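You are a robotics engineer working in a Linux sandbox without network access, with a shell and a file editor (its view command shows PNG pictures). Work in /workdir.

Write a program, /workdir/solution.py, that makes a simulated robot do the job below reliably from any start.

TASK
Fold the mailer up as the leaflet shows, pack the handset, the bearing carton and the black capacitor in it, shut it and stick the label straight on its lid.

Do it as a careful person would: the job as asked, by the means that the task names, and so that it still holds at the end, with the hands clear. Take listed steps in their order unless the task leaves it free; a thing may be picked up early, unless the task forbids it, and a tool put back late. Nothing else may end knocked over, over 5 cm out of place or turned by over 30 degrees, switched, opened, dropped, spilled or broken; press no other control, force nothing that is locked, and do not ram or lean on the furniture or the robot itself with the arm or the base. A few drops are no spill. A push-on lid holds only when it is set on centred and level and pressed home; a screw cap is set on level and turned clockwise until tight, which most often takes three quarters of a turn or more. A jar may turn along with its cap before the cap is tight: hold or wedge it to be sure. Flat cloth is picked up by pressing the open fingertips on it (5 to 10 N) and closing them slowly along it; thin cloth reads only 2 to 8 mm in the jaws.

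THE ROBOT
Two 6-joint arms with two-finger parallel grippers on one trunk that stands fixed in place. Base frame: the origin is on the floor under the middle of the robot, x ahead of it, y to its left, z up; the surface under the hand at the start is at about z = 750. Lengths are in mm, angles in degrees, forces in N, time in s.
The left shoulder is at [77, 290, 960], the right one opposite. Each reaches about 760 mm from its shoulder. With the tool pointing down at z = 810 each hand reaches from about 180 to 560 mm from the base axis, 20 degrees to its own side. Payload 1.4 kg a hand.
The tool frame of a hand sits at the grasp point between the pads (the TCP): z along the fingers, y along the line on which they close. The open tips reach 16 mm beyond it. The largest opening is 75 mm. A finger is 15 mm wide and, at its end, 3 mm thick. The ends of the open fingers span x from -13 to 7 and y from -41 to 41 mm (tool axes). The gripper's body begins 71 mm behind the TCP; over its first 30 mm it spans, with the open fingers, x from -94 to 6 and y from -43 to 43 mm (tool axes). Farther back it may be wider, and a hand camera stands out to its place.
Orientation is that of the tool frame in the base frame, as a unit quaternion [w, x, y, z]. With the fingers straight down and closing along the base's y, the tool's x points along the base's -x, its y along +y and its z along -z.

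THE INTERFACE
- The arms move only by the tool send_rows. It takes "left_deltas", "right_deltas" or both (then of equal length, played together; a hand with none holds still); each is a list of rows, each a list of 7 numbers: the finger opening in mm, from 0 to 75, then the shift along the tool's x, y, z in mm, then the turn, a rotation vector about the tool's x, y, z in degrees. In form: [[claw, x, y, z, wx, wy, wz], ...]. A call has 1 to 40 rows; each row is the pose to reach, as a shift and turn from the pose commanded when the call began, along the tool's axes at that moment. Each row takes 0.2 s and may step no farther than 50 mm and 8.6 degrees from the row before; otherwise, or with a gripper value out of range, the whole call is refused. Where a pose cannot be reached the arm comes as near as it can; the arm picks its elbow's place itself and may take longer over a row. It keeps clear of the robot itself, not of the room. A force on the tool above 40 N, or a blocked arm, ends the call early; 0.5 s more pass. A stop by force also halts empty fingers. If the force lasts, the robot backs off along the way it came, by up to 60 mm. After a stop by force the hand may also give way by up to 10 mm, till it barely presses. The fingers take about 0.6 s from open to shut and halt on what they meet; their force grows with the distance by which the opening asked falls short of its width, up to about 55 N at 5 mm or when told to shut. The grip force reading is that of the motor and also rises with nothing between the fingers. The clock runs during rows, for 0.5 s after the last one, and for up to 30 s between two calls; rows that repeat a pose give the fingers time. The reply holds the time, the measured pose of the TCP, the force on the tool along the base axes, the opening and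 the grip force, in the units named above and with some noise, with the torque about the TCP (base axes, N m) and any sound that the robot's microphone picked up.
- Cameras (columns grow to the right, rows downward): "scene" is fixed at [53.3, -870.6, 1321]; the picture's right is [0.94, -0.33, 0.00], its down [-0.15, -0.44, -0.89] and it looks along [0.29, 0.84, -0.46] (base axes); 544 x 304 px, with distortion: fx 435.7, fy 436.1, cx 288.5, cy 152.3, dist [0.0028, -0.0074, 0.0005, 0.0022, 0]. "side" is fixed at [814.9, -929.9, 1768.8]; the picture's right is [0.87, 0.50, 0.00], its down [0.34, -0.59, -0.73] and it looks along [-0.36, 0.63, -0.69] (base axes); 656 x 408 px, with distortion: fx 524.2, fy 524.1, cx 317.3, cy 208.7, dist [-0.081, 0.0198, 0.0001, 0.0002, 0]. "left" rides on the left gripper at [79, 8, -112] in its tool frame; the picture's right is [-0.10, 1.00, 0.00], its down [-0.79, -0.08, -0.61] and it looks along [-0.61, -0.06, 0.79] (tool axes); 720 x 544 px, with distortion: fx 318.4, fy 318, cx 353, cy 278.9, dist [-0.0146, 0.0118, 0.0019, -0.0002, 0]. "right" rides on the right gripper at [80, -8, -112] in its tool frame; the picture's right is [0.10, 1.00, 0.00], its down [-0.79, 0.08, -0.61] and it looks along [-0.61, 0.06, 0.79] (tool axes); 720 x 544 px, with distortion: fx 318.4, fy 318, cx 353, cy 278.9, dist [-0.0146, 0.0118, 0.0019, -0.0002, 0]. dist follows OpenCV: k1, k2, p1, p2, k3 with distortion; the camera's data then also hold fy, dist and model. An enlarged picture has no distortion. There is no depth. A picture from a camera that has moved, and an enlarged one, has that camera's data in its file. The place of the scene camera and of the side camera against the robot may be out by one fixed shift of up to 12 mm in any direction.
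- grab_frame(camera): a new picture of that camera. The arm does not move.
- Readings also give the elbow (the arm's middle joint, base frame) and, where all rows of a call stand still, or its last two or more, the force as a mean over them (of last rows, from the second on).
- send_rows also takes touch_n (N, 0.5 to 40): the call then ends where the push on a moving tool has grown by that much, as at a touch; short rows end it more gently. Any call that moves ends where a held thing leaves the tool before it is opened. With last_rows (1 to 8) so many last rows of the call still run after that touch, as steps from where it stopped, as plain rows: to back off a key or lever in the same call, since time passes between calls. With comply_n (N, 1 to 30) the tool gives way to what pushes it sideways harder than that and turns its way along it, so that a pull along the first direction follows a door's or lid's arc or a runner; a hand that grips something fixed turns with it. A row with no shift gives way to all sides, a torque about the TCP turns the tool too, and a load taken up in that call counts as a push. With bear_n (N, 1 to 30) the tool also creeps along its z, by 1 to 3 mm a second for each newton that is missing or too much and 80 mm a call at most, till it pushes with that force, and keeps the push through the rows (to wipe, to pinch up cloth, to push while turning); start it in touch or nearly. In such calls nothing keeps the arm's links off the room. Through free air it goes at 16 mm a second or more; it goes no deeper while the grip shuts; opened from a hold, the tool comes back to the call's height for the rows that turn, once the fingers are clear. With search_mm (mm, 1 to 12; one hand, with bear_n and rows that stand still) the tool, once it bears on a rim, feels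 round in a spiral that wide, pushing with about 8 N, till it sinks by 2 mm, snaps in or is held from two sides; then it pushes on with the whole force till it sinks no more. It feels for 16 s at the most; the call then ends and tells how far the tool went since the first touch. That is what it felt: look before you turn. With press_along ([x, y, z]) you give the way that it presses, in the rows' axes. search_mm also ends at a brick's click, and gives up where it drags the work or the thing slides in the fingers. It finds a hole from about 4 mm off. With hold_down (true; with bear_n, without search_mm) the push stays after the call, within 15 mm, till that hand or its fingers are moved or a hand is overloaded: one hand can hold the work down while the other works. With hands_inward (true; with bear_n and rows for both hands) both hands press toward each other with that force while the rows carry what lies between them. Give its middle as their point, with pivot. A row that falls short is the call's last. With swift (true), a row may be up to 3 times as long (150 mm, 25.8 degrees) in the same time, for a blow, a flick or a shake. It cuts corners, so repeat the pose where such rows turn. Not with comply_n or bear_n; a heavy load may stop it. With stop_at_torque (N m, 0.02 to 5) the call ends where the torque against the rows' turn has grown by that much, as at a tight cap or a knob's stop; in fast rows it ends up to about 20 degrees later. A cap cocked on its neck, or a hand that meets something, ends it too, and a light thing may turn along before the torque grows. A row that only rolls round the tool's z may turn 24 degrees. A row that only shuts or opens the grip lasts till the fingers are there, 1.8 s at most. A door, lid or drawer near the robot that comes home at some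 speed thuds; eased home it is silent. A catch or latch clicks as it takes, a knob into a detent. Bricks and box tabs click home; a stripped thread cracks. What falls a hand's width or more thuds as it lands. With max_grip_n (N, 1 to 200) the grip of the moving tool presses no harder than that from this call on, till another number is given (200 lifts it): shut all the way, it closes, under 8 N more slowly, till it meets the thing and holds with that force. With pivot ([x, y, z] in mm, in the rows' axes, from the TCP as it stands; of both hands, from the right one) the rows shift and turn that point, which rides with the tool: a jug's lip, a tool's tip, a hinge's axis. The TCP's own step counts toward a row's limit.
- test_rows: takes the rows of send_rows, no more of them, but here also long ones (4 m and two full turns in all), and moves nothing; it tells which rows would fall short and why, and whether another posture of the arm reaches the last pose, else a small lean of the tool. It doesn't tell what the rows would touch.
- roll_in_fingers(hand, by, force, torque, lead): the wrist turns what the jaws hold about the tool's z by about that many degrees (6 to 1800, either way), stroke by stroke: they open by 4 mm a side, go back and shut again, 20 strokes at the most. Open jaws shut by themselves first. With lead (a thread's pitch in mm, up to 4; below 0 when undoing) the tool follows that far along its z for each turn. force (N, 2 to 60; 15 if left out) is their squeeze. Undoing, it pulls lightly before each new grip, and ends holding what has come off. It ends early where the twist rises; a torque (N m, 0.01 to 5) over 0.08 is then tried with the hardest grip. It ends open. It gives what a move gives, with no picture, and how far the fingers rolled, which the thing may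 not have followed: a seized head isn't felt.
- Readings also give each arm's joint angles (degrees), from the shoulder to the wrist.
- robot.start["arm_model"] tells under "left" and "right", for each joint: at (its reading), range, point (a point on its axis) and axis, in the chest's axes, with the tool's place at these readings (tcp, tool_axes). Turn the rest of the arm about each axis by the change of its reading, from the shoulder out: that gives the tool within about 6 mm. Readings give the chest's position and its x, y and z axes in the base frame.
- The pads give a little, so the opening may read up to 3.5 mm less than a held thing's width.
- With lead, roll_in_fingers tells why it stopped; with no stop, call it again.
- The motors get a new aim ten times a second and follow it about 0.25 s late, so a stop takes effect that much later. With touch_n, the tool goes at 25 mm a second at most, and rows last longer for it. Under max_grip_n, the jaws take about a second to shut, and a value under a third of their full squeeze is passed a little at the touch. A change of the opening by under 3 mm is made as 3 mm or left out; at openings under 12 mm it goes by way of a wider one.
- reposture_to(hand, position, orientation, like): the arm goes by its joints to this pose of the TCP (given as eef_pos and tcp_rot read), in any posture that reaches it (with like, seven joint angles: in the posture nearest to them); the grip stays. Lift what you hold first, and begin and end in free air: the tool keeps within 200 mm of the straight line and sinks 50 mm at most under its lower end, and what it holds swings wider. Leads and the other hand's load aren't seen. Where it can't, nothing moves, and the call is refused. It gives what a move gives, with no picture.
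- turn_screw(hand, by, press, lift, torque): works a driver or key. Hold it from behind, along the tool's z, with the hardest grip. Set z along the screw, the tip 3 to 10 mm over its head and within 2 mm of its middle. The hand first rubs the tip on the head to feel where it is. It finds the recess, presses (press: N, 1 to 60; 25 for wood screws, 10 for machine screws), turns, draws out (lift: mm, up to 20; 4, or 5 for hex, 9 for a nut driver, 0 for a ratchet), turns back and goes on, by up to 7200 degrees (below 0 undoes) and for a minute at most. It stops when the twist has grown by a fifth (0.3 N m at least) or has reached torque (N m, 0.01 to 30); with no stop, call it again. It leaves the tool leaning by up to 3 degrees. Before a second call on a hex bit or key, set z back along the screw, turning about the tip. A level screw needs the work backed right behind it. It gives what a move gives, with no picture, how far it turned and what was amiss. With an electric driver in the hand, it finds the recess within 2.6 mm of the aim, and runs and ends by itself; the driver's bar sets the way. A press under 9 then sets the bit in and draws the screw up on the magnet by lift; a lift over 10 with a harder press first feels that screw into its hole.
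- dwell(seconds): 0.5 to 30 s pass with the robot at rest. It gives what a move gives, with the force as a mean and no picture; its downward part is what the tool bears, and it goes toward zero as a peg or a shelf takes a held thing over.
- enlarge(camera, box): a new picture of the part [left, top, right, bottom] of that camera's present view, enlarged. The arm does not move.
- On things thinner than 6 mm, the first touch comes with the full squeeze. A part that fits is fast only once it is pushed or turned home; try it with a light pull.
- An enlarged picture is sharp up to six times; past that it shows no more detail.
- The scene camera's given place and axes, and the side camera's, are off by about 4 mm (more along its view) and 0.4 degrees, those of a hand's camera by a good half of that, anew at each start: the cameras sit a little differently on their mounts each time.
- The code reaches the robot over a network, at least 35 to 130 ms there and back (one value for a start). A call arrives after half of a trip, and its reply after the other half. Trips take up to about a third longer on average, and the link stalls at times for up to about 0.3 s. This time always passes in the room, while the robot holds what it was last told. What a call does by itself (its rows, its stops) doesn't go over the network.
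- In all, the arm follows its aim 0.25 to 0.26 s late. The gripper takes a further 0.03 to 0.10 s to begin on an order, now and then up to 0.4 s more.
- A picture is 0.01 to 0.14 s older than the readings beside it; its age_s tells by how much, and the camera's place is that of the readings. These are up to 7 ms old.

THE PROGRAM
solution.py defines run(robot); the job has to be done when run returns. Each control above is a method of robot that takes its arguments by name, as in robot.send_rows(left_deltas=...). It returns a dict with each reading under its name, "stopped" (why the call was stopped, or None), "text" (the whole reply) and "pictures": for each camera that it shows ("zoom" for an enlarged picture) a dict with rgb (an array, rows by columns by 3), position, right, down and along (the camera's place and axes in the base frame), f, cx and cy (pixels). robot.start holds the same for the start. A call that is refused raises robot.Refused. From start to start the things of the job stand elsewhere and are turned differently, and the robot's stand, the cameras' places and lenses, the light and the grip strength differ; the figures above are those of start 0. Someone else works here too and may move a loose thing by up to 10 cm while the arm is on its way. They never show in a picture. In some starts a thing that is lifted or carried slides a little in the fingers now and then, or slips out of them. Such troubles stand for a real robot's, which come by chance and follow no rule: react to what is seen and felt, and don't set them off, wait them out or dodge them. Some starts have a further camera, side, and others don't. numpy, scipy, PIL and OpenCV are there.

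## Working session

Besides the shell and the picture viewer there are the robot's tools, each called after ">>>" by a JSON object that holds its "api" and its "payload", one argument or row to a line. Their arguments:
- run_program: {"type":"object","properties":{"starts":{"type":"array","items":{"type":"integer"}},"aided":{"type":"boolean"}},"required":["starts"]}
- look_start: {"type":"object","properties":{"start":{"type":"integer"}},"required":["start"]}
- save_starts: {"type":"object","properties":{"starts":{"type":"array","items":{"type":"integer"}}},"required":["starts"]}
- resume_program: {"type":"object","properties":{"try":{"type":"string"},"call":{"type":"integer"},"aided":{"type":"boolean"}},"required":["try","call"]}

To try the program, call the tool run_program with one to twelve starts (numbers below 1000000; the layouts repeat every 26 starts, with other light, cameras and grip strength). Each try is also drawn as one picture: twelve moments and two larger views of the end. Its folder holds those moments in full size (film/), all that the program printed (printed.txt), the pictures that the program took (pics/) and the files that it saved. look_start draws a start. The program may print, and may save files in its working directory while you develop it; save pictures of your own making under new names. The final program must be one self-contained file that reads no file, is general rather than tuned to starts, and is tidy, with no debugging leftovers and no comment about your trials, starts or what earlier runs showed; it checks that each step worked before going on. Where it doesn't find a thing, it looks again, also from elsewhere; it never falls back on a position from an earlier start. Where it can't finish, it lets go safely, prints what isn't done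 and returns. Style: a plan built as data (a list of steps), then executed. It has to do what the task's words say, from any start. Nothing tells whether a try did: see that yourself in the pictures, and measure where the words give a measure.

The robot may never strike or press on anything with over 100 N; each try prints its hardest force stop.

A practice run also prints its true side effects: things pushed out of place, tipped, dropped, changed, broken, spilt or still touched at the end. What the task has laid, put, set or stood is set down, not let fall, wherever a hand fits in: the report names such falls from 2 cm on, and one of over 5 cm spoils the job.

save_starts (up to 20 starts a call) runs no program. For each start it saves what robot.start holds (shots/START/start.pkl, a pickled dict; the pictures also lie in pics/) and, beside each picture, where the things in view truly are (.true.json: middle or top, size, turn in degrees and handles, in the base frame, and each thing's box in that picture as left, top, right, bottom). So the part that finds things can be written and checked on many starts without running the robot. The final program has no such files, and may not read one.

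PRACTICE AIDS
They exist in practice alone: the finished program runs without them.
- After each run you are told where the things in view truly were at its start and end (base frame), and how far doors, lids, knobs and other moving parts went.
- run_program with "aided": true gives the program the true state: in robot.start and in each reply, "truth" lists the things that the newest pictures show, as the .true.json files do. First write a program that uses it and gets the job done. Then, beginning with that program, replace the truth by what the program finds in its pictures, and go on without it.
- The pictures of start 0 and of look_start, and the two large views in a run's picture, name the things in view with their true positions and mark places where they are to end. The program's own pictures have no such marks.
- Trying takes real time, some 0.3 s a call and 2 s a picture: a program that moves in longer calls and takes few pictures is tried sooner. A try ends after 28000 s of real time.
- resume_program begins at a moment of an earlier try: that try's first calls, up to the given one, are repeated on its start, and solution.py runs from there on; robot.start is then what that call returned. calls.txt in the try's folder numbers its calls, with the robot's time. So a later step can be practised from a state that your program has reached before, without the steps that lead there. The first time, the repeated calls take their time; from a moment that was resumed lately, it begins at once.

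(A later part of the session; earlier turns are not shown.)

```bash
cd /workdir && cat sol/80_fold.py
```

```text
# ---------------------------------------------------------------------------- lifting the blank off the board

OVERHANG = 35
SEESAW_TILT = 17
FIRST_BEND = 64
UPRIGHT = 74        # from this angle on, the side walls will draw a wall or an ear upright
PIN_LEAVES = 125
WING_SPOT = (186, 120)


def overhang(cell, floor):
    """How far the front wall's right corner stands out over the board's edge."""
    return cell.edge - apply(floor, (-118, -83, 0))[0]


def tipping_yaws(cell):
    """Between these yaws the left hand reaches the wing and the right one keeps clear of the robot's stand."""
    return np.interp(cell.edge, (250, 350), (-19.5, -16)), np.interp(cell.edge, (200, 250), (-7.5, -3))


def ready_to_tip(cell, floor):
    least, most = tipping_yaws(cell)
    return abs(overhang(cell, floor) - OVERHANG) < 8 and least < yaw_of(floor) < most


@lru_cache(maxsize=None)
def blank_rim():
    """Points on the flat blank's outline that a fingertip can stand beside, and the outward directions."""
    points, outward = (np.vstack(part) for part in zip(*map(panel_edges, PANELS)))
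    covered = lambda spots: np.any([inside(panel[3], spots) for panel in PANELS.values()], axis=0)
    along = np.cross(UP, outward)
    rim = ~covered(points + 4 * outward)
    free = rim.copy()
    for sideways in (-14, 0, 14):
        free &= covered(points - 3 * outward + sideways * along)
        for out in (5, 18, 30):
            free &= ~covered(points + out * outward + sideways * along)
    return points[rim], points[free], outward[free]


def slide_room(cell, floor, pivot, angle):
    """How near the blank comes to anything else while it turns about a pivot."""
    things = [apply(T, block_cloud((-l / 2, l / 2), (-w / 2, w / 2), (0, 0), 15))
              for name, T in cell.items.items() for l, w, _ in [ITEMS[name][0]]]
    things = np.vstack(things + [apply(cell.label, block_cloud(*FEEDER[:2], (0, 0), 15))])[:, :2]
    rooms = []
    for part in np.linspace(0, angle, int(abs(angle) / 6) + 2)[1:]:
        moved = about(pivot, rz(part)) @ floor
        rim = apply(moved, blank_rim()[0][::2])[:, :2]
        rooms += [np.linalg.norm(rim[:, None] - things, axis=2).min(), cell.edge + BOARD_DEPTH + 25 - rim[:, 0].max(),
                  rim[:, 0].min() - cell.edge + 90]
    return min(rooms)


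def turns_that_ready(cell, floor):
    """Turns about a point of the blank that leave it ready to be tipped: (cost, pivot, angle)."""
    spots = [(0, 198), (0, 160), (0, 110), (0, 50), (0, -50), (0, -110), (0, -160), (0, -198), (-90, 105), (-90, 0),
             (87, 105), (87, 0), (87, -105), (185, 105), (185, 0), (185, -105)]
    turns = []
    for pivot in apply(floor, np.c_[spots, np.full(len(spots), CARD / 2)]):
        angles = np.arange(*np.add(tipping_yaws(cell), (2, -2)), 0.25) - yaw_of(floor)
        misses = np.array([abs(overhang(cell, about(pivot, rz(a)) @ floor) - OVERHANG) for a in angles])
        if misses.min() < 2 and pivot[0] > cell.edge + 25:
            angle = angles[misses.argmin()]
            room = slide_room(cell, floor, pivot, angle)
            end = about(pivot, rz(angle)) @ floor
            cost = max(0, 25 - room) ** 2 / 10 + 0.5 * abs(yaw_of(end) + 11) + 0.05 * abs(end[1, 3]) + 0.1 * abs(angle)
            turns.append((cost, pivot, angle))
    return sorted(turns, key=lambda turn_: turn_[0])


def turns_toward_ready(cell):
    """The turns to try next, best first; where one will not do, the first of two."""
    floor = cell.mailer.floor
    turns = turns_that_ready(cell, floor)
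    if turns and turns[0][0] < 25:
        return turns
    for spot, yaw in product(product((-30, 30, 87, 150), (-60, 0, 60)), (-35, -20, 0, 12)):
        pivot, angle = apply(floor, (*spot, CARD / 2)), yaw - yaw_of(floor)
        second = turns_that_ready(cell, about(pivot, rz(angle)) @ floor) if abs(angle) > 4 else []
        if second:
            cost = max(0, 25 - slide_room(cell, floor, pivot, angle)) ** 2 / 10 + 0.1 * abs(angle)
            turns.append((8 + cost + second[0][0], pivot, angle))
    return sorted(turns, key=lambda turn_: turn_[0])


def plan_turn(cell, pivot, angle):
    """Which hand pushes the blank's edge to turn it, its poses, and the ways that it pushes."""
    _, points, outward = blank_rim()
    points, outward = apply(cell.mailer.floor, points), outward @ cell.mailer.floor[:3, :3].T
    ways = np.sign(angle) * np.cross(UP, points - pivot)
    levers = np.linalg.norm(ways, axis=1)
    square = -(ways * outward).sum(1) / levers
    motions = [about(pivot, rz(a)) for a in np.linspace(0, angle, int(abs(angle) / 12) + 2)]
    for i in np.argsort(-square ** 4 * np.minimum(levers, 300))[:40:3]:
        spots = [apply(motion, (*points[i, :2], BOARD_Z)) for motion in motions]
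        pushes = [-motion[:3, :3] @ outward[i] for motion in motions]
        if square[i] < 0.8 or min(spot[0] for spot in spots) < cell.edge + 20:
            continue
        hand = 'left' if np.mean(spots, axis=0)[1] > pivot[1] else 'right'

        def place(rotation, k):
            j = max(0, k - 2)
            T = standing(spots[j], rotation)
            T = pose(-pushes[j] * (((apply(T, FINGER_ENDS) - spots[j]) @ pushes[j]).max() + 9 * (k < 2))) @ T
            return raised(T, 25 * (k == 0)) if abs(rotation[:, 2] @ pushes[j]) < 0.4 else None

        rotations = leaning(cell, (0, 15, 30))
        scenes = [cell.obstacles(hand, without=('other hand',))] * (len(spots) + 2)
        try:
            poses = cell.choose(hand, rotations, place, scenes, change=swivel_costs(rotations),
                                penalties=np.array([10 * (1 + R[2, 2]) for R in rotations]))
        except Trouble:
            continue
        return hand, poses[1:], pushes, pin_pose(cell, OTHER[hand], [pivot], without=('other hand',))
    raise Trouble('no edge of the blank can be pushed')


def look_at_flat_blank(cell, hand, doubt=(15, 15, 0.3, 0.2, 0.2, 5)):
    cell.travel(hand, cell.vantage(hand, cell.mailer.point('floor', 0, 40 * SIGN[hand]), 300))
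    cell.look([hand], floor_doubt=doubt)


def slide_to_edge(cell):
    """Turn the blank about a fingertip until its right front corner stands out over the board's edge."""
    for _ in range(6):
        if ready_to_tip(cell, cell.mailer.floor):
            return
        for _, pivot, angle in turns_toward_ready(cell)[:12]:
            try:
                hand, poses, pushes, pin = plan_turn(cell, pivot, angle)
                break
            except Trouble:
                continue
        else:
            break
        come_down(cell, OTHER[hand], pin, 7)
        come_down(cell, hand, poses[0], 4)
        force = 3.0
        cell.glide(hand, poses[1:], force * np.array(pushes) - 4 * UP, 50)
        for _ in range(2):
            force = float(np.clip(force + 0.8 * cell.push_force(hand, pushes[-1]), 1, 10))
            cell.glide(hand, poses[-1:], force * pushes[-1] - 4 * UP, 50)
        lift_off(cell, hand)
        lift_off(cell, OTHER[hand])
        cell.mailer = cell.mailer.moved(about(pivot, rz(angle)))
        park(cell, OTHER[hand])
        look_at_flat_blank(cell, hand)
    raise Trouble('the blank cannot be slid to the edge of the board')


def tipped(cell, tilt):
    return cell.mailer.moved(about((cell.edge, 0, BOARD_Z), ry(-tilt)))


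def tip_blank(cell):
    """Press the overhanging corner down, so that the lid rises off the board."""
    spot = (-108, -72, CARD / 2)
    flat, high = cell.mailer, tipped(cell, SEESAW_TILT)
    T = pin_pose(cell, 'right', [flat.point('front', *spot)], [high], leans=(0, 12, 24, 34), without=('other hand',))
    cell.travel('left', cell.vantage('left', high.point('lid', 130, 60), 280, heading=-70, lean=40, mailer=tipped(cell, 30)))
    come_down(cell, 'right', T, 1)
    lowered = pose(high.point('front', *spot) - flat.point('front', *spot)) @ T
    push_through(cell, 'right', [lowered], [-4 * UP], speed=20)
    cell.mailer = high
    cell.look(['left'], floor_doubt=(8, 8, 10, 2, 7, 3))


def laid_flat(cell):
    """The tipped blank with its floor back on the board."""
    normal = cell.mailer.floor[:3, 2]
    back = about((cell.edge, cell.mailer.floor[1, 3], BOARD_Z), turn(np.degrees(np.cross(normal, UP))))
    floor = back @ cell.mailer.floor
    return Mailer(lying(*floor[:2, 3], yaw_of(floor)), cell.mailer.angles)


def hinged(flat, angle):
    """The blank swung up about its front crease."""
    return Mailer(flat.floor @ about(PANELS['front'][1], ry(-angle)), flat.angles | {'front': angle})


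def take_wing(cell):
    """Take the raised blank by its left wing."""
    flat = laid_flat(cell)
    states = [cell.mailer, hinged(flat, 30), hinged(flat, FIRST_BEND)]
    grip = pinch_poses(cell, 'left', 'left wing', WING_SPOT, states, range(-100, -39, 4), [27], [-1], 75, ('other hand',))[1]
    pinch(cell, 'left', grip, 75)
    cell.mailer = cell.mailer.folded({'left wing': 27})
    lift_off(cell, 'right')


def bend_front_wall(cell):
    """Hold the front wall down and swing the rest up, so that the wall will stand off the board."""
    flat, follow = laid_flat(cell), holding(cell, 'left', 'left wing')
    states = [hinged(flat, angle) for angle in spaced(16, FIRST_BEND, 12)]
    poses = [follow(state) for state in states]
    cell.glide('left', poses[:1])
    cell.mailer = states[0]
    spots = [flat.point('front', -68, y, CARD / 2) for y in (45, 25)]
    come_down(cell, 'right', pin_pose(cell, 'right', spots, states, beside=swept_by(cell, 'left', poses)), PIN_FORCE + 2)
    cell.glide('left', poses[1:], [2.5 * state.floor[:3, 2] for state in states[1:]], wait=3)
    cell.glide('left', poses[:0:-1], ZERO, 90)
    lift_off(cell, 'right')
    cell.mailer = states[1]


def carry(cell, hand, panel, wish, suits, lift=35):
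    """Carry the mailer by a held panel to the free place that is nearest to a wish (x, y, yaw) and suits."""
    arm, start, follow = cell.arms[hand], cell.mailer, holding(cell, hand, panel)
    here = (*start.floor[:2, 3], start.yaw())
    moved = lambda place: start.moved(lying(*place) @ inv(lying(*here)))
    things = cKDTree(cell.obstacles(hand, without=('other hand', *PANELS)))
    cloud = apply(inv(lying(*here)), thinned(np.vstack([start.cloud(), Mailer(lying(*here), start.angles).cloud()]), 10))
    room = lambda floor: things.query(apply(floor, cloud), distance_upper_bound=30)[0].min()
    least = min(12, room(lying(*here)) - 2)
    places = [here] + [place for place in product(wish[0] + np.arange(-45, 46, 15), wish[1] + np.arange(-120, 121, 15),
                                                  wish[2] + np.arange(-12, 13, 6)) if place[0] > cell.edge + 75]
    costs = [abs(np.subtract(place, wish)) @ (1, 0.4, 1) + 3 * max(0, 30 - room(lying(*place))) + 20 * (place != here)
             for place in places]
    for _, place in sorted(zip(costs, places))[:60]:
        floors = [raised(blend(lying(*here), lying(*place), t), lift) for t in np.linspace(0, 1, 6)] + [lying(*place)]
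        poses = [follow(start.moved(floor @ inv(lying(*here)))) for floor in floors] if place != here else []
        if all(joint_margin(arm.readings_for(T)) > 4 and room(floor) > least for T, floor in zip(poses, floors)) and suits(place):
            if poses:
                cell.glide(hand, poses, ZERO, 80)
            cell.mailer = moved(place)
            return
    raise Trouble('there is no good place for the mailer')


def back_swing(cell, mailer, start, end, opening=0):
    """The states in which the back wall is folded over, and the poses of the hand that holds the wing."""
    states = stages(mailer.folded({'back': start}), 'back', PIN_LEAVES, 16)
    states += stages(states[-1], 'back', end, 10)[1:]
    return states, pinch_poses(cell, 'left', 'left wing', WING_SPOT, states, range(-135, -104, 10), range(-30, 41, 10),
                               [-1], opening, ('other hand',))


def work_place(cell):
    """Where both hands have room to work on the blank: x, y and yaw."""
    return 425, max(0, cell.label[1, 3] + 310), 0


def box_place(cell):
    """Where the box is finished: far enough from the label's feeder for the right hand to get under its flap."""
    return 425, max(0, cell.label[1, 3] + 390), 0


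def carry_blank(cell):
    suits = lambda place: possible(back_swing, cell, Mailer(lying(*place), cell.mailer.angles), FIRST_BEND, overfold(92))
    watch(cell, 'right')
    carry(cell, 'left', 'left wing', work_place(cell), suits)
    watch(cell, 'right')
    cell.look(['right'], {'front': 5, 'back': 3, 'lid': 3}, (8, 8, 8, 3, 3, 3))


def floor_points(cell, *spots):
    return [cell.mailer.point('floor', x, y, CARD / 2) for x, y in spots]


def pin_under_lid(cell):
    states = stages(cell.mailer.folded({'back': 70}), 'back', PIN_LEAVES, 10)
    points = floor_points(cell, (5, -50), (0, -68), (-10, -60), (-20, -60))
    return pin_pose(cell, 'right', points, states, (35, 43, 51), (-0.5, -1, 1))


def bend_back_wall(cell):
    """Press the floor down and swing the wing up as far as this grip allows."""
    high, follow = cell.mailer, holding(cell, 'left', 'left wing')
    front = high.point('floor', -56, 0)
    flat = Mailer(lying(*front[:2], high.yaw()) @ pose((56, 0, 0)), high.angles)
    lowering = [Mailer(blend(high.floor, flat.floor, t), flat.angles | {'back': 32 * t}) for t in (0.33, 0.67, 1)]
    cell.mailer = lowering[-1]
    T = pin_under_lid(cell)
    cell.mailer = high
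    presses = [pose(apply(state.floor @ inv(flat.floor), apply(T, TIP)) - apply(T, TIP)) @ T for state in (high, *lowering)]
    cell.travel('right', raised(presses[0], 25), 0)
    cell.glide('right', presses[:1])
    cell.drive({'right': cell.path_through('right', presses[1:], -8 * UP),
                'left': cell.path_through('left', [follow(state) for state in lowering])}, 40)
    cell.glide('right', [T], -PIN_FORCE * UP)
    states = stages(lowering[-1], 'back', FIRST_BEND, 12)[1:]
    cell.glide('left', [follow(state) for state in states], [3.4 * state.poses['lid'][:3, 2] for state in states])
    cell.mailer = states[-1]
    snap(cell, 'swung', ('side',)); tipinfo(cell, 'left'); tipinfo(cell, 'right')


def raise_back_wall(cell):
    """Shift the grip and fold the lid far over the floor; the finger that holds the floor leaves on the way."""
    if cell.touches('left'):
        states, poses = back_swing(cell, cell.mailer, FIRST_BEND, overfold(90))
        cell.grip('left', 14)
        cell.glide('left', poses[:1], 3 * states[0].poses['lid'][:3, 2])
    else:
        states, (_, _, *poses) = back_swing(cell, cell.mailer, cell.mailer.angles['back'], overfold(90), 50)
        come_down(cell, 'right', pin_under_lid(cell), PIN_FORCE)
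        pinch(cell, 'left', poses[0], 50)
    cell.grip('left', 0, PINCH_FORCE + 10, 1.2)
    snap(cell, 'regrasped', ('side',)); tipinfo(cell, 'left'); tipinfo(cell, 'right')
    pinned = sum(state.angles['back'] <= PIN_LEAVES for state in states)
    forces = [3.8 * state.poses['lid'][:3, 2] - 2 * UP for state in states]
    cell.glide('left', poses[1:pinned], forces[1:pinned])
    cell.mailer = states[pinned - 1]
    snap(cell, 'pin leaves', ('side',)); tipinfo(cell, 'left'); tipinfo(cell, 'right')
    T = cell.arms['right'].target()
    cell.glide('right', [T, backed(raised(T, 8), 110)], ZERO, 90)
    cell.mailer = states[-1]
    watch(cell, 'right')
    snap(cell, 'unpinned')
    cell.glide('left', poses[pinned:], -5 * UP, wait=1)
    snap(cell, 'over', ('scene', 'side', 'right')); tipinfo(cell, 'left')
    cell.wait(4)
    rest = sum(state.angles['back'] < 86 for state in states)
    cell.glide('left', poses[rest:][::-1], ZERO)
    cell.mailer = states[rest].folded({'left wing': 0})
    let_go(cell, 'left')
    cell.mailer = cell.mailer.folded({'back': 88})
    watch(cell, 'left')
    cell.look(HANDS, {'back': 10, 'lid': 6, 'left wing': 12})


def raise_front_wall(cell):
    states = stages(cell.mailer, 'front', overfold(87))
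    T = pin_pose(cell, 'left', floor_points(cell, (26, 35)), states, (14, 20, 26, 34), (0, 1, 1))
    come_down(cell, 'left', T, PIN_FORCE + 2)
    fold_over(cell, 'right', 'front', (-98, -50), 87, UPRIGHT, {'back': 3, 'left front ear': 10, 'right front ear': 10})
    lift_off(cell, 'left')
    watch(cell, 'left')
    cell.look(HANDS, {'front': 3, 'back': 3, 'left front ear': 5, 'right front ear': 5})


def hold_box(cell, hand):
    """Pinch the front wall on the hand's own side and press the box onto the board."""
    s = SIGN[hand]
    states = [cell.mailer, tilted(cell.mailer, OTHER[hand], CURL[0][0])]
    grip = pinch_poses(cell, hand, 'front', (-102, 32 * s), states, -s * np.arange(25, 51, 5), [89], opening=30)[1]
    pinch(cell, hand, grip)
    cell.glide(hand, [grip], -PIN_FORCE * UP)
    cell.mailer = cell.mailer.folded({'front': 89})
    cell.look([hand], {'front': 3})


def release_box(cell, hand):
    cell.glide(hand, [cell.arms[hand].target()], ZERO)
    let_go(cell, hand)
    watch(cell, hand)
    cell.look(HANDS, {'front': 3, 'back': 3, 'lid': 3})


def shift_box(cell):
    """Draw the held box to where it is finished."""
    cell.glide('left', [cell.arms['left'].target()], ZERO)
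    carry(cell, 'left', 'front', box_place(cell), lambda place: place[1] > cell.label[1, 3] + 380, 4)
    cell.glide('left', [cell.arms['left'].target()], -PIN_FORCE * UP)
    watch(cell, 'right')
    cell.look(HANDS, {'front': 3, 'back': 3, 'lid': 3})


def fold_ear(cell, side, wall):
    ear = f'{side} {wall} ear'
    spot = (69 if wall == 'back' else -73, 120 * SIDES[side])
    least = 83 if cell.mailer.angles[f'{OTHER[side]} inner'] > 45 else 77
    fold_over(cell, side, ear, spot, 88, UPRIGHT, {'back': 3, 'front': 2}, {'back': least} if wall == 'back' else {})


def square_back_wall(cell, side):
    """A folded wall gives easily backward; push it upright again by the lid's wing."""
    wing = f'{side} wing'
    states = stages(cell.mailer, 'back', 95, 10)
    forces = [1.2 * state.poses[wing][:3, 2] for state in states]
    poses = sweep_poses(cell, side, wing, (180, 100 * SIDES[side]), states, forces, (45, 57, 70))
    cell.travel(side, poses[0], 0)
    cell.glide(side, poses[1:3])
    cell.glide(side, poses[3:], forces[1:], 40, wait=0.6)
    cell.mailer = states[-1]
    snap(cell, 'squared'); tipinfo(cell, side)
    cell.glide(side, poses[-2::-1], ZERO)
    cell.mailer = cell.mailer.folded({'back': 86})
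    watch(cell, side)
    cell.look(HANDS, {'back': 6, 'lid': 5, wing: 8})


CURL = ((11, 0, 0), (7, 9, 7), (3, 18, 13), (0, 28, 20), (0, 45, 28), (0, 62, 34), (0, 78, 38), (0, 90, 42))
ROLL = ((42, 52, 14), (70, 54, 14), (92, 54, 14), (112, 48, 12), (135, 38, 7), (157, 22, 0))


def tilted(mailer, side, angle):
    """The box with one side raised."""
    s = SIDES[side]
    return Mailer(mailer.floor @ about((0, -87 * s, 0), rx(s * angle)), mailer.angles)


def curled(mailer, side, outer, inner):
    return mailer.folded({f'{side} outer': outer, f'{side} top': inner / 2, f'{side} inner': inner / 2})


def rolled_in(cell, side):
    angles = cell.mailer.angles
    return angles[f'{side} outer'] > 83 and angles[f'{side} top'] + angles[f'{side} inner'] > 164


def roll_poses(cell, side):
    """How the jaws straddle a raised wall while one finger rolls its inner wall over; the last pose squeezes it."""
    s, box = SIDES[side], cell.mailer
    states = [curled(box, side, 90, inner) for inner, _, _ in ROLL] + [curled(box, side, 90, 180)]
    handled = tuple(f'{side} {part}' for part in ('outer', 'top', 'inner', 'front ear', 'back ear'))

    def place(lean, k):
        R = box.floor[:3, :3] @ rx(-s * ROLL[k][2] if k < len(ROLL) else 0) @ aim(0, lean, 0)
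        if k == len(ROLL):
            return standing(box.point('floor', 0, 83.5 * s, 22), R)
        touch = standing(states[k].point(f'{side} inner', 0, 191 * s, -CARD / 2), R, -states[k].poses[f'{side} inner'][:3, 2])
        return touch @ pose((0, s * ROLL[k][1] / 2, 0))

    return states, cell.choose(side, range(8, 37, 4), place, [cell.obstacles(side, state, handled) for state in states],
                               [opening for _, opening, _ in ROLL] + [10], forces=ZERO)


def seat_tabs(cell, hand, T):
    """Squeeze the rolled wall shut and slide the fingers down it till both tabs click into the floor."""
    wanted = cell.clicks + 2
    for squeeze in (7, 10, 7, 12):
        cell.arms[hand].opening = 0
        insist(cell, hand, T, ZERO, 20, wait=1.2, max_grip_n=15)
        snap(cell, 'squeezed', (OTHER[hand],)); tipinfo(cell, hand)
        insist(cell, hand, raised(T, -14), -1.8 * squeeze * UP, 15, wait=0.6, max_grip_n=squeeze)
        snap(cell, 'slid', (OTHER[hand],)); tipinfo(cell, hand)
        cell.glide(hand, [cell.arms[hand].tool()], ZERO)
        if cell.clicks >= wanted:
            return
        cell.grip(hand, 16)
        cell.glide(hand, [raised(T, 4)])
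    raise Trouble('the tabs do not click into the floor')


def roll_side(cell, side):
    """Tilt the box to get a finger under the flap, curl the flap in over the ears and squeeze it home."""
    holder, s, box, panel = OTHER[side], SIDES[side], cell.mailer, f'{side} inner'
    follow, inward = holding(cell, holder, 'front', True), -s * box.floor[:3, 1]
    resistance = lambda states: np.array([state.poses[panel][:3, 2] * (1 + state.angles[panel] / 14) for state in states])
    rolled, rolls = roll_poses(cell, side)
    states = [tilted(curled(box, side, outer, inner), side, tilt) for tilt, outer, inner in CURL]
    lowered, forces = sum(tilt > 0 for tilt, _, _ in CURL), resistance(states)
    cell.glide(holder, [follow(box), follow(states[0])], ZERO)
    cell.settle(holder)
    cell.mailer = states[0].folded({f'{holder} outer': max(CURL[0][0] / 2, box.angles[f'{holder} outer'])})
    cell.look(HANDS, {'front': 3}, (3, 3, 4, 4, 4, 2))
    poses = sweep_poses(cell, side, panel, (0, 191 * s), states, forces, ending=rolls[0][:3, :3])
    cell.travel(side, poses[0], 0)
    cell.glide(side, poses[1:3])
    cell.drive({side: cell.path_through(side, poses[3:lowered + 3], forces[1:lowered + 1]),
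                holder: cell.path_through(holder, [follow(state) for state in states[1:lowered + 1]])}, 40)
    cell.glide(holder, [follow(box)], -PIN_FORCE * UP)
    cell.glide(side, poses[lowered + 3:], forces[lowered + 1:])
    drift = pose((cell.arms[holder].tip() - apply(follow(box), TIP)) * (1, 1, 0))
    cell.mailer = states[-1].moved(drift)
    cell.look([holder], {f'{side} top': 8, panel: 8}, (3, 3, 0.3, 0.2, 0.2, 2))
    drift = cell.mailer.floor @ inv(box.floor)
    snap(cell, 'upright', ()); tipinfo(cell, side)
    forces = resistance(rolled) + 2.5 * inward
    cell.arms[side].opening = 13
    for k, (inner, opening, _) in enumerate(ROLL):
        insist(cell, side, drift @ rolls[k], forces[k] if inner < 120 else -3 * UP, 40, opening=opening)
    cell.glide(holder, [cell.arms[holder].tool()], -2 * UP)
    cell.mailer = rolled[-1].moved(drift)
    seat_tabs(cell, side, drift @ rolls[-1])
    let_go(cell, side, 30, 75)
    watch(cell, side)
    cell.look(HANDS, {f'{side} outer': 3, f'{side} inner': 8, 'back': 2, 'lid': 3})
```

```bash
cd /workdir && cat sol/82_pack.py sol/84_shut.py
```

```text
# ---------------------------------------------------------------------------- packing

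# Where an item is set down in the box, and the y to which it is then slid: by the walls the open hand has no room.
PLACES = {'bearing carton': (-5, -14, -46), 'black capacitor': (-4, 17, 49), 'handset': (1, 5, 5)}
ITEM_GRIP = 11
OVER_WALL, OVER_ITEMS = 85, 32
UNDER_LID = (30, 36)      # the leans with which the hand clears the upright lid


def footprint(name, T):
    length, width, _ = ITEMS[name][0]
    return apply(T, block_cloud((-length / 2, length / 2), (-width / 2, width / 2), (0, 0), 8))


def plan_transfer(cell, name, start, place, lift, leans=range(-30, 41, 6)):
    """The left hand's poses above and at an item's start, and above and at its place."""
    (length, width, _), _ = ITEMS[name]
    turns = [pose(rotation=rz(angle)) for angle in range(0, 360, 90 if length == width else 180)]
    grips = list(product(leans, (0, -length / 8, length / 8)))
    options = [(start @ turn_ @ grip, place @ pose(rotation=rz(flip)) @ grip)
               for lean, shift in grips for grip in [standing((shift, 0, 4), aim(0, lean, 0))]
               for turn_, flip in product(turns, (0, 180))]
    penalties = np.repeat([abs(lean) / 20 + abs(shift) / 4 for lean, shift in grips], len(options) // len(grips))
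    return cell.choose('left', options, lambda option, k: raised(option[k // 2], lift * (1 - k % 2)),
                       [cell.obstacles('left', without=(name,))] * 4, [width + 30, width + 30, width, width + 4], penalties=penalties)


def around(point, radius):
    return lambda x, y: np.hypot(x - point[0], y - point[1]) < radius


def find_again(cell, name):
    """Look for an item from where the hand is, and else from above its surroundings; gives how far it has moved."""
    last = cell.items[name][:2, 3]
    if not spot_item(cell, name, [cell.view('left')], around(last, 40)):
        spots = last + [(0, 0), (60, 80), (0, -100), (-60, 100), (100, 0)]
        if not any(spot_item(cell, name, views, on_board(cell)) for views in views_from_above(cell, 'left', spots)):
            raise Trouble(f'the {name} is not to be seen')
    return np.linalg.norm(cell.items[name][:2, 3] - last)


def set_down(cell, T):
    cell.glide('left', [raised(T, 24)])
    cell.settle('left')
    cell.glide('left', [raised(T, -3)], speed=30, wait=0.2)
    if cell.miss('left')[2] < -12:
        raise Trouble('the item does not get down to its place')


def transfer(cell, name, place, lift):
    """Pick an item up and set it down in a place."""
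    arm, size = cell.arms['left'], ITEMS[name][0]
    poses = plan_transfer(cell, name, cell.items[name], place, lift)
    for _ in range(4):
        cell.travel('left', raised(poses[1], OVER_WALL), size[1] + 26)
        moved = find_again(cell, name)
        poses = plan_transfer(cell, name, cell.items[name], place, lift)
        if moved < 12 and gap(arm.target(), poses[0])[1] < 20:
            break
    cell.travel('left', raised(poses[1], 30))
    cell.glide('left', [raised(poses[1], 3)])
    cell.settle('left')
    cell.glide('left', [poses[1]])
    if abs(cell.grip('left', 0, ITEM_GRIP, 1.6) - size[1] + 1) > 4:
        raise Trouble(f'the {name} is not in the fingers')
    snap(cell, 'gripped', ('left',)); tipinfo(cell, 'left')
    arm.carries(solid_of(size, cell.items[name]))
    try:
        cell.glide('left', [raised(poses[1], OVER_ITEMS)], ZERO, 100)
        (cell.approach if lift == OVER_WALL else cell.travel)('left', poses[2], speed=140, without=(name,))
        cell.settle('left', 2, 1)
        set_down(cell, poses[3])
        cell.items[name] = place
    except Trouble:
        if arm.width > size[1] - 6:
            cell.travel('left', raised(poses[1], OVER_ITEMS), speed=140, without=(name,))
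            set_down(cell, poses[1])
        raise
    finally:
        arm.load = ()
    snap(cell, 'set down', ('left',)); tipinfo(cell, 'left')
    cell.grip('left', size[1] + 6)
    cell.glide('left', [raised(poses[3], OVER_WALL)], ZERO, 90)


def set_aside(cell, name, beside=NOTHING):
    """Take an item to a free place on the board, where it lies well for packing."""
    things = cKDTree(np.vstack([cell.obstacles('left', without=(name, 'other hand')), beside])[:, :2])
    places = [pose((x, y, BOARD_Z), rz(yaw)) for x, y, yaw in product(range(330, 481, 30), range(180, 481, 30), (60, 90, 120))]
    room = lambda T: min(things.query(footprint(name, T)[:, :2])[0].min(), T[0, 3] - cell.edge - 20, 55)
    for place in sorted(places, key=lambda T: abs(T[:2, 3] - (410, 300)).sum() / 20 - room(T))[:25]:
        if possible(plan_transfer, cell, name, place, place, OVER_WALL, UNDER_LID[1:]) \
                and possible(plan_transfer, cell, name, cell.items[name], place, OVER_ITEMS):
            transfer(cell, name, place, OVER_ITEMS)
            cell.grip('left', ITEMS[name][0][1] + 26)
            return find_again(cell, name)
    raise Trouble(f'there is no free place for the {name}')


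def work_area(cell):
    """Where the blank is to be folded, and where the open lid would hinder the hand from picking."""
    x, y, _ = box_place(cell)
    return np.vstack([Mailer(lying(*work_place(cell))).cloud(), block_cloud((x - 30, x + 160), (y, y + 195), (BOARD_Z, BOARD_Z), 12)])


def in_the_way(cell):
    area = cKDTree(work_area(cell)[:, :2])
    return [name for name, T in cell.items.items() if area.query(footprint(name, T)[:, :2])[0].min() < 15]


def clear_space(cell):
    for name in in_the_way(cell):
        set_aside(cell, name, work_area(cell))


def in_box_frame(cell, name):
    return apply(inv(cell.mailer.floor), footprint(name, cell.items[name]))[:, :2]


def packed(cell, name):
    """Whether an item was last seen on the box's floor, clear of where the lid's flaps go in."""
    return (abs(in_box_frame(cell, name)).max(0) < (54, 77)).all()


def still_to_slide(cell, name):
    _, first, last = PLACES[name]
    return np.sign(last - first) * (last - in_box_frame(cell, name)[:, 1].mean()) > 5


def look_into_box(cell, name):
    middle = cell.mailer.point('floor', 0, 0, CARD / 2)
    cell.travel('left', cell.vantage('left', middle, 260, heading=cell.mailer.yaw(), lean=10))
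    if not spot_item(cell, name, [cell.view('left')], around(middle, 80), middle[2]):
        raise Trouble(f'the {name} is not in the box')
    print('   seen', apply(inv(cell.mailer.floor), cell.items[name][:3, 3]))


def put_in(cell, name):
    """Set an item down in the box; one that lies awkwardly is first turned on the board."""
    if not packed(cell, name):
        place = cell.mailer.floor @ pose((*PLACES[name][:2], CARD / 2))
        if not possible(plan_transfer, cell, name, cell.items[name], place, OVER_WALL):
            set_aside(cell, name)
        transfer(cell, name, place, OVER_WALL)
        look_into_box(cell, name)


def slide_over(cell, name):
    """Push an item toward its side wall with the shut fingertips."""
    goal = PLACES[name][2]
    s = np.sign(goal)
    for _ in range(3):
        points = in_box_frame(cell, name)
        (x, y), side = points.mean(0), s * (s * points[:, 1]).min()
        if not still_to_slide(cell, name):
            return
        tips = [cell.mailer.point('floor', x + 3, at_y, 5) for at_y in (side - 13 * s, side + goal - y - 4 * s)]
        rotations = [aim(cell.mailer.yaw(), lean, 0) for lean in range(18, 43, 6)]
        above, beside, pushed = cell.choose('left', rotations, lambda R, k: raised(standing(tips[k // 2], R), OVER_WALL * (k == 0)),
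                                            [cell.obstacles('left', without=(name,))] * 3)
        cell.travel('left', above, 0)
        cell.glide('left', [raised(beside, 22)])
        cell.settle('left', 2, 1)
        cell.glide('left', [beside, pushed], speed=40)
        cell.settle('left', 2, 1)
        cell.glide('left', [beside, above], ZERO, 90)
        look_into_box(cell, name)
# ---------------------------------------------------------------------------- shutting the lid

LID_PARTS = {'back': 2, 'lid': 4, 'tuck': 4, 'left wing': 4, 'right wing': 4}
FLAPS = {'tuck': ((273, -38), 60, 48), 'left wing': ((180, 118), 92, 85), 'right wing': ((180, -118), 92, 85)}
FLAP_LEANS = (30, 45, 57, 70, 82)


def look_at_box(cell):
    for hand in HANDS:
        watch(cell, hand)
    cell.look(HANDS, {'front': 2} | LID_PARTS, (12, 12, 0.3, 0.2, 0.2, 6))


def hold_lid(cell, hand, panel):
    """Steady the upright lid, through its flat wing or by its folded tuck, and press the box onto the board."""
    s, opening = SIGN[hand], 36 if panel == 'tuck' else 58
    if panel == 'tuck':
        bends = cell.mailer.angles['tuck'] - np.array([0, 8, 16])
        grip = pinch_poses(cell, hand, 'tuck', (253, 15 * s), [cell.mailer], 180 + s * np.arange(0, 51, 10), list(bends),
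                           opening=opening)[1]
    else:
        bends = [95 - cell.mailer.angles['back']]
        grip = pinch_poses(cell, hand, 'lid', (180, 74 * s), [cell.mailer], -s * np.arange(90, 141, 10), bends, opening=opening,
                           through=(panel,))[1]
        cell.mailer = cell.mailer.folded({'lid': bends[0]})
    pinch(cell, hand, grip, opening)
    cell.grip(hand, 0, 45)
    cell.glide(hand, [grip], -9 * UP)
    cell.look(HANDS, LID_PARTS, (3, 3, 1, 1, 1, 2))


def fold_flap(cell, hand, flap):
    """Fold a flap of the lid over till it stays where it will go into the box."""
    fold_over(cell, hand, flap, *FLAPS[flap], LID_PARTS, leans=FLAP_LEANS, height=110)


def release_lid(cell, hand):
    cell.glide(hand, [cell.arms[hand].target()], ZERO)
    let_go(cell, hand, 30, 85)
    watch(cell, hand, 110)
    cell.look(HANDS, LID_PARTS)


LID_MOMENT = 150                        # N mm
LID_SPOT, TUCK_SPOT = 180, 272          # near its hinge, the push on the lid also presses the box onto the board
AJAR, DIPPED, SHUT = 54, 68, 91         # the lid before and after the tuck's edge passes the front wall, and home
TUCKED = 114


def tuck_poses(cell, hand, box):
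    """How to push the tuck in under the lid that stands ajar; the last state is that after the lid has dipped."""
    states = stages(box, 'tuck', TUCKED, 15)
    states.append(states[-1].folded({'lid': DIPPED}))
    spots = [(TUCK_SPOT - 14 * (state is states[-1]), 10 * SIGN[hand]) for state in states]
    forces = push_forces(states, 'tuck', spots[0])
    return sweep_poses(cell, hand, 'tuck', spots, states, forces, (30, 45, 57)), forces, states


def plan_shutting(cell):
    """Which hand presses the lid down and how; the other one first keeps the box from sliding along, then tucks."""
    box = cell.mailer
    ajar = box.folded({'lid': max(AJAR, box.angles['lid'] + 2)})
    states = stages(box, 'lid', ajar.angles['lid'], 15) + [ajar.folded({'lid': lid, 'tuck': 100}) for lid in (DIPPED, SHUT)]
    places = [np.interp(state.angles['lid'], (0, AJAR), (210, LID_SPOT)) for state in states]
    forces = [state.poses['lid'][:3, 2] * LID_MOMENT / (x - 118) for state, x in zip(states, places)]
    for hand in nearer_first(box.floor[:3, 3]):
        other, s = OTHER[hand], SIGN[hand]
        with suppress(Trouble):
            tucking = swept_by(cell, other, tuck_poses(cell, other, ajar)[0])
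            poses = sweep_poses(cell, hand, 'lid', [(x, 10 * s) for x in places], states, forces, beside=tucking)[:-2]
            stop = sweep_poses(cell, other, 'front', (-102, -18 * s), [ajar], [ZERO], (45, 57, 70), beside=swept_by(cell, hand, poses))
            return hand, poses, forces[:-2], stop, ajar
    raise Trouble('the hands have no room to shut the lid')


def look_at_lid(cell):
    cell.look(HANDS, {'lid': 6, 'tuck': 8, 'front': 2, 'back': 1}, (6, 6, 0.5, 1, 1, 3))


def turn_on(cell, hand, panel, angle, force):
    """Turn a panel further with the fingertips that rest on it."""
    box, arm = cell.mailer, cell.arms[hand]
    spot = apply(inv(box.poses[panel]), arm.tip())
    states = stages(box, panel, angle, 12)[1:]
    poses = [pose(state.point(panel, *spot) - arm.tip()) @ arm.tool() for state in states]
    push_through(cell, hand, poses, [force * state.poses[panel][:3, 2] for state in states], 40, 4)
    cell.mailer = states[-1]


def bring_to(cell, hand, panel, angle, force, within=3):
    """Turn a panel of the lid on till it is seen at an angle."""
    for _ in range(3):
        if abs(cell.mailer.angles[panel] - angle) < within:
            return
        turn_on(cell, hand, panel, angle, force)
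        look_at_lid(cell)
    if abs(cell.mailer.angles[panel] - angle) > 1.6 * within:
        raise Trouble(f'the {panel} does not follow the {hand} hand')


def lower_lid(cell):
    """Press the lid down till it stands ajar; gives the hand that holds it there."""
    hand, poses, forces, stop, ajar = plan_shutting(cell)
    other = OTHER[hand]
    cell.approach(other, stop[0], 0)
    cell.glide(other, stop[1:])
    cell.settle(other)
    cell.travel(hand, poses[0], 0)
    cell.glide(hand, poses[1:3])
    cell.glide(other, stop[-1:], 1.5 * ajar.floor[:3, 0])
    push_through(cell, hand, poses[3:], forces[1:], 40, 4)
    cell.mailer = ajar
    cell.glide(other, stop[1::-1], ZERO)
    watch(cell, other, 70)
    look_at_lid(cell)
    bring_to(cell, hand, 'lid', AJAR, 2)
    return hand


def shut_lid(cell):
    """Lower the lid with one hand, steer its tuck in behind the front wall with the other, and push it home."""
    if cell.mailer.angles['lid'] > DIPPED - 4:
        return
    hand = lower_lid(cell)
    other = OTHER[hand]
    poses, forces, states = tuck_poses(cell, other, cell.mailer)
    cell.travel(other, poses[0], 0)
    cell.glide(other, poses[1:3])
    push_through(cell, other, poses[3:-1], forces[1:-1], 40, 4)
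    cell.mailer = states[-2]
    look_at_lid(cell)
    bring_to(cell, other, 'tuck', TUCKED, 2.5)
    bring_to(cell, hand, 'lid', DIPPED, 4)
    cell.glide(other, [backed(pose(-8 * cell.mailer.floor[:3, 0]) @ cell.arms[other].target(), 40)], ZERO)
    watch(cell, other, 70)
    push_home(cell, hand)


def push_home(cell, hand):
    turn_on(cell, hand, 'lid', SHUT, 3)
    cell.mailer = cell.mailer.folded({'tuck': 89})
    cell.glide(hand, [cell.arms[hand].target()], -6 * UP, wait=4)
    lift_off(cell, hand, 50)
    watch(cell, hand)
    cell.look(HANDS, {'lid': 8}, (8, 8, 0.5, 0.5, 0.5, 4))


def press_lid(cell):
    """Push the lid home again if it has risen."""
    box = cell.mailer
    if DIPPED - 4 < box.angles['lid'] < SHUT - 3:
        hand = nearer_first(box.floor[:3, 3])[0]
        come_down(cell, hand, pin_pose(cell, hand, [box.point('lid', 205, 0, -CARD / 2)], without=('lid',)), 1, most=25)
        push_home(cell, hand)
```

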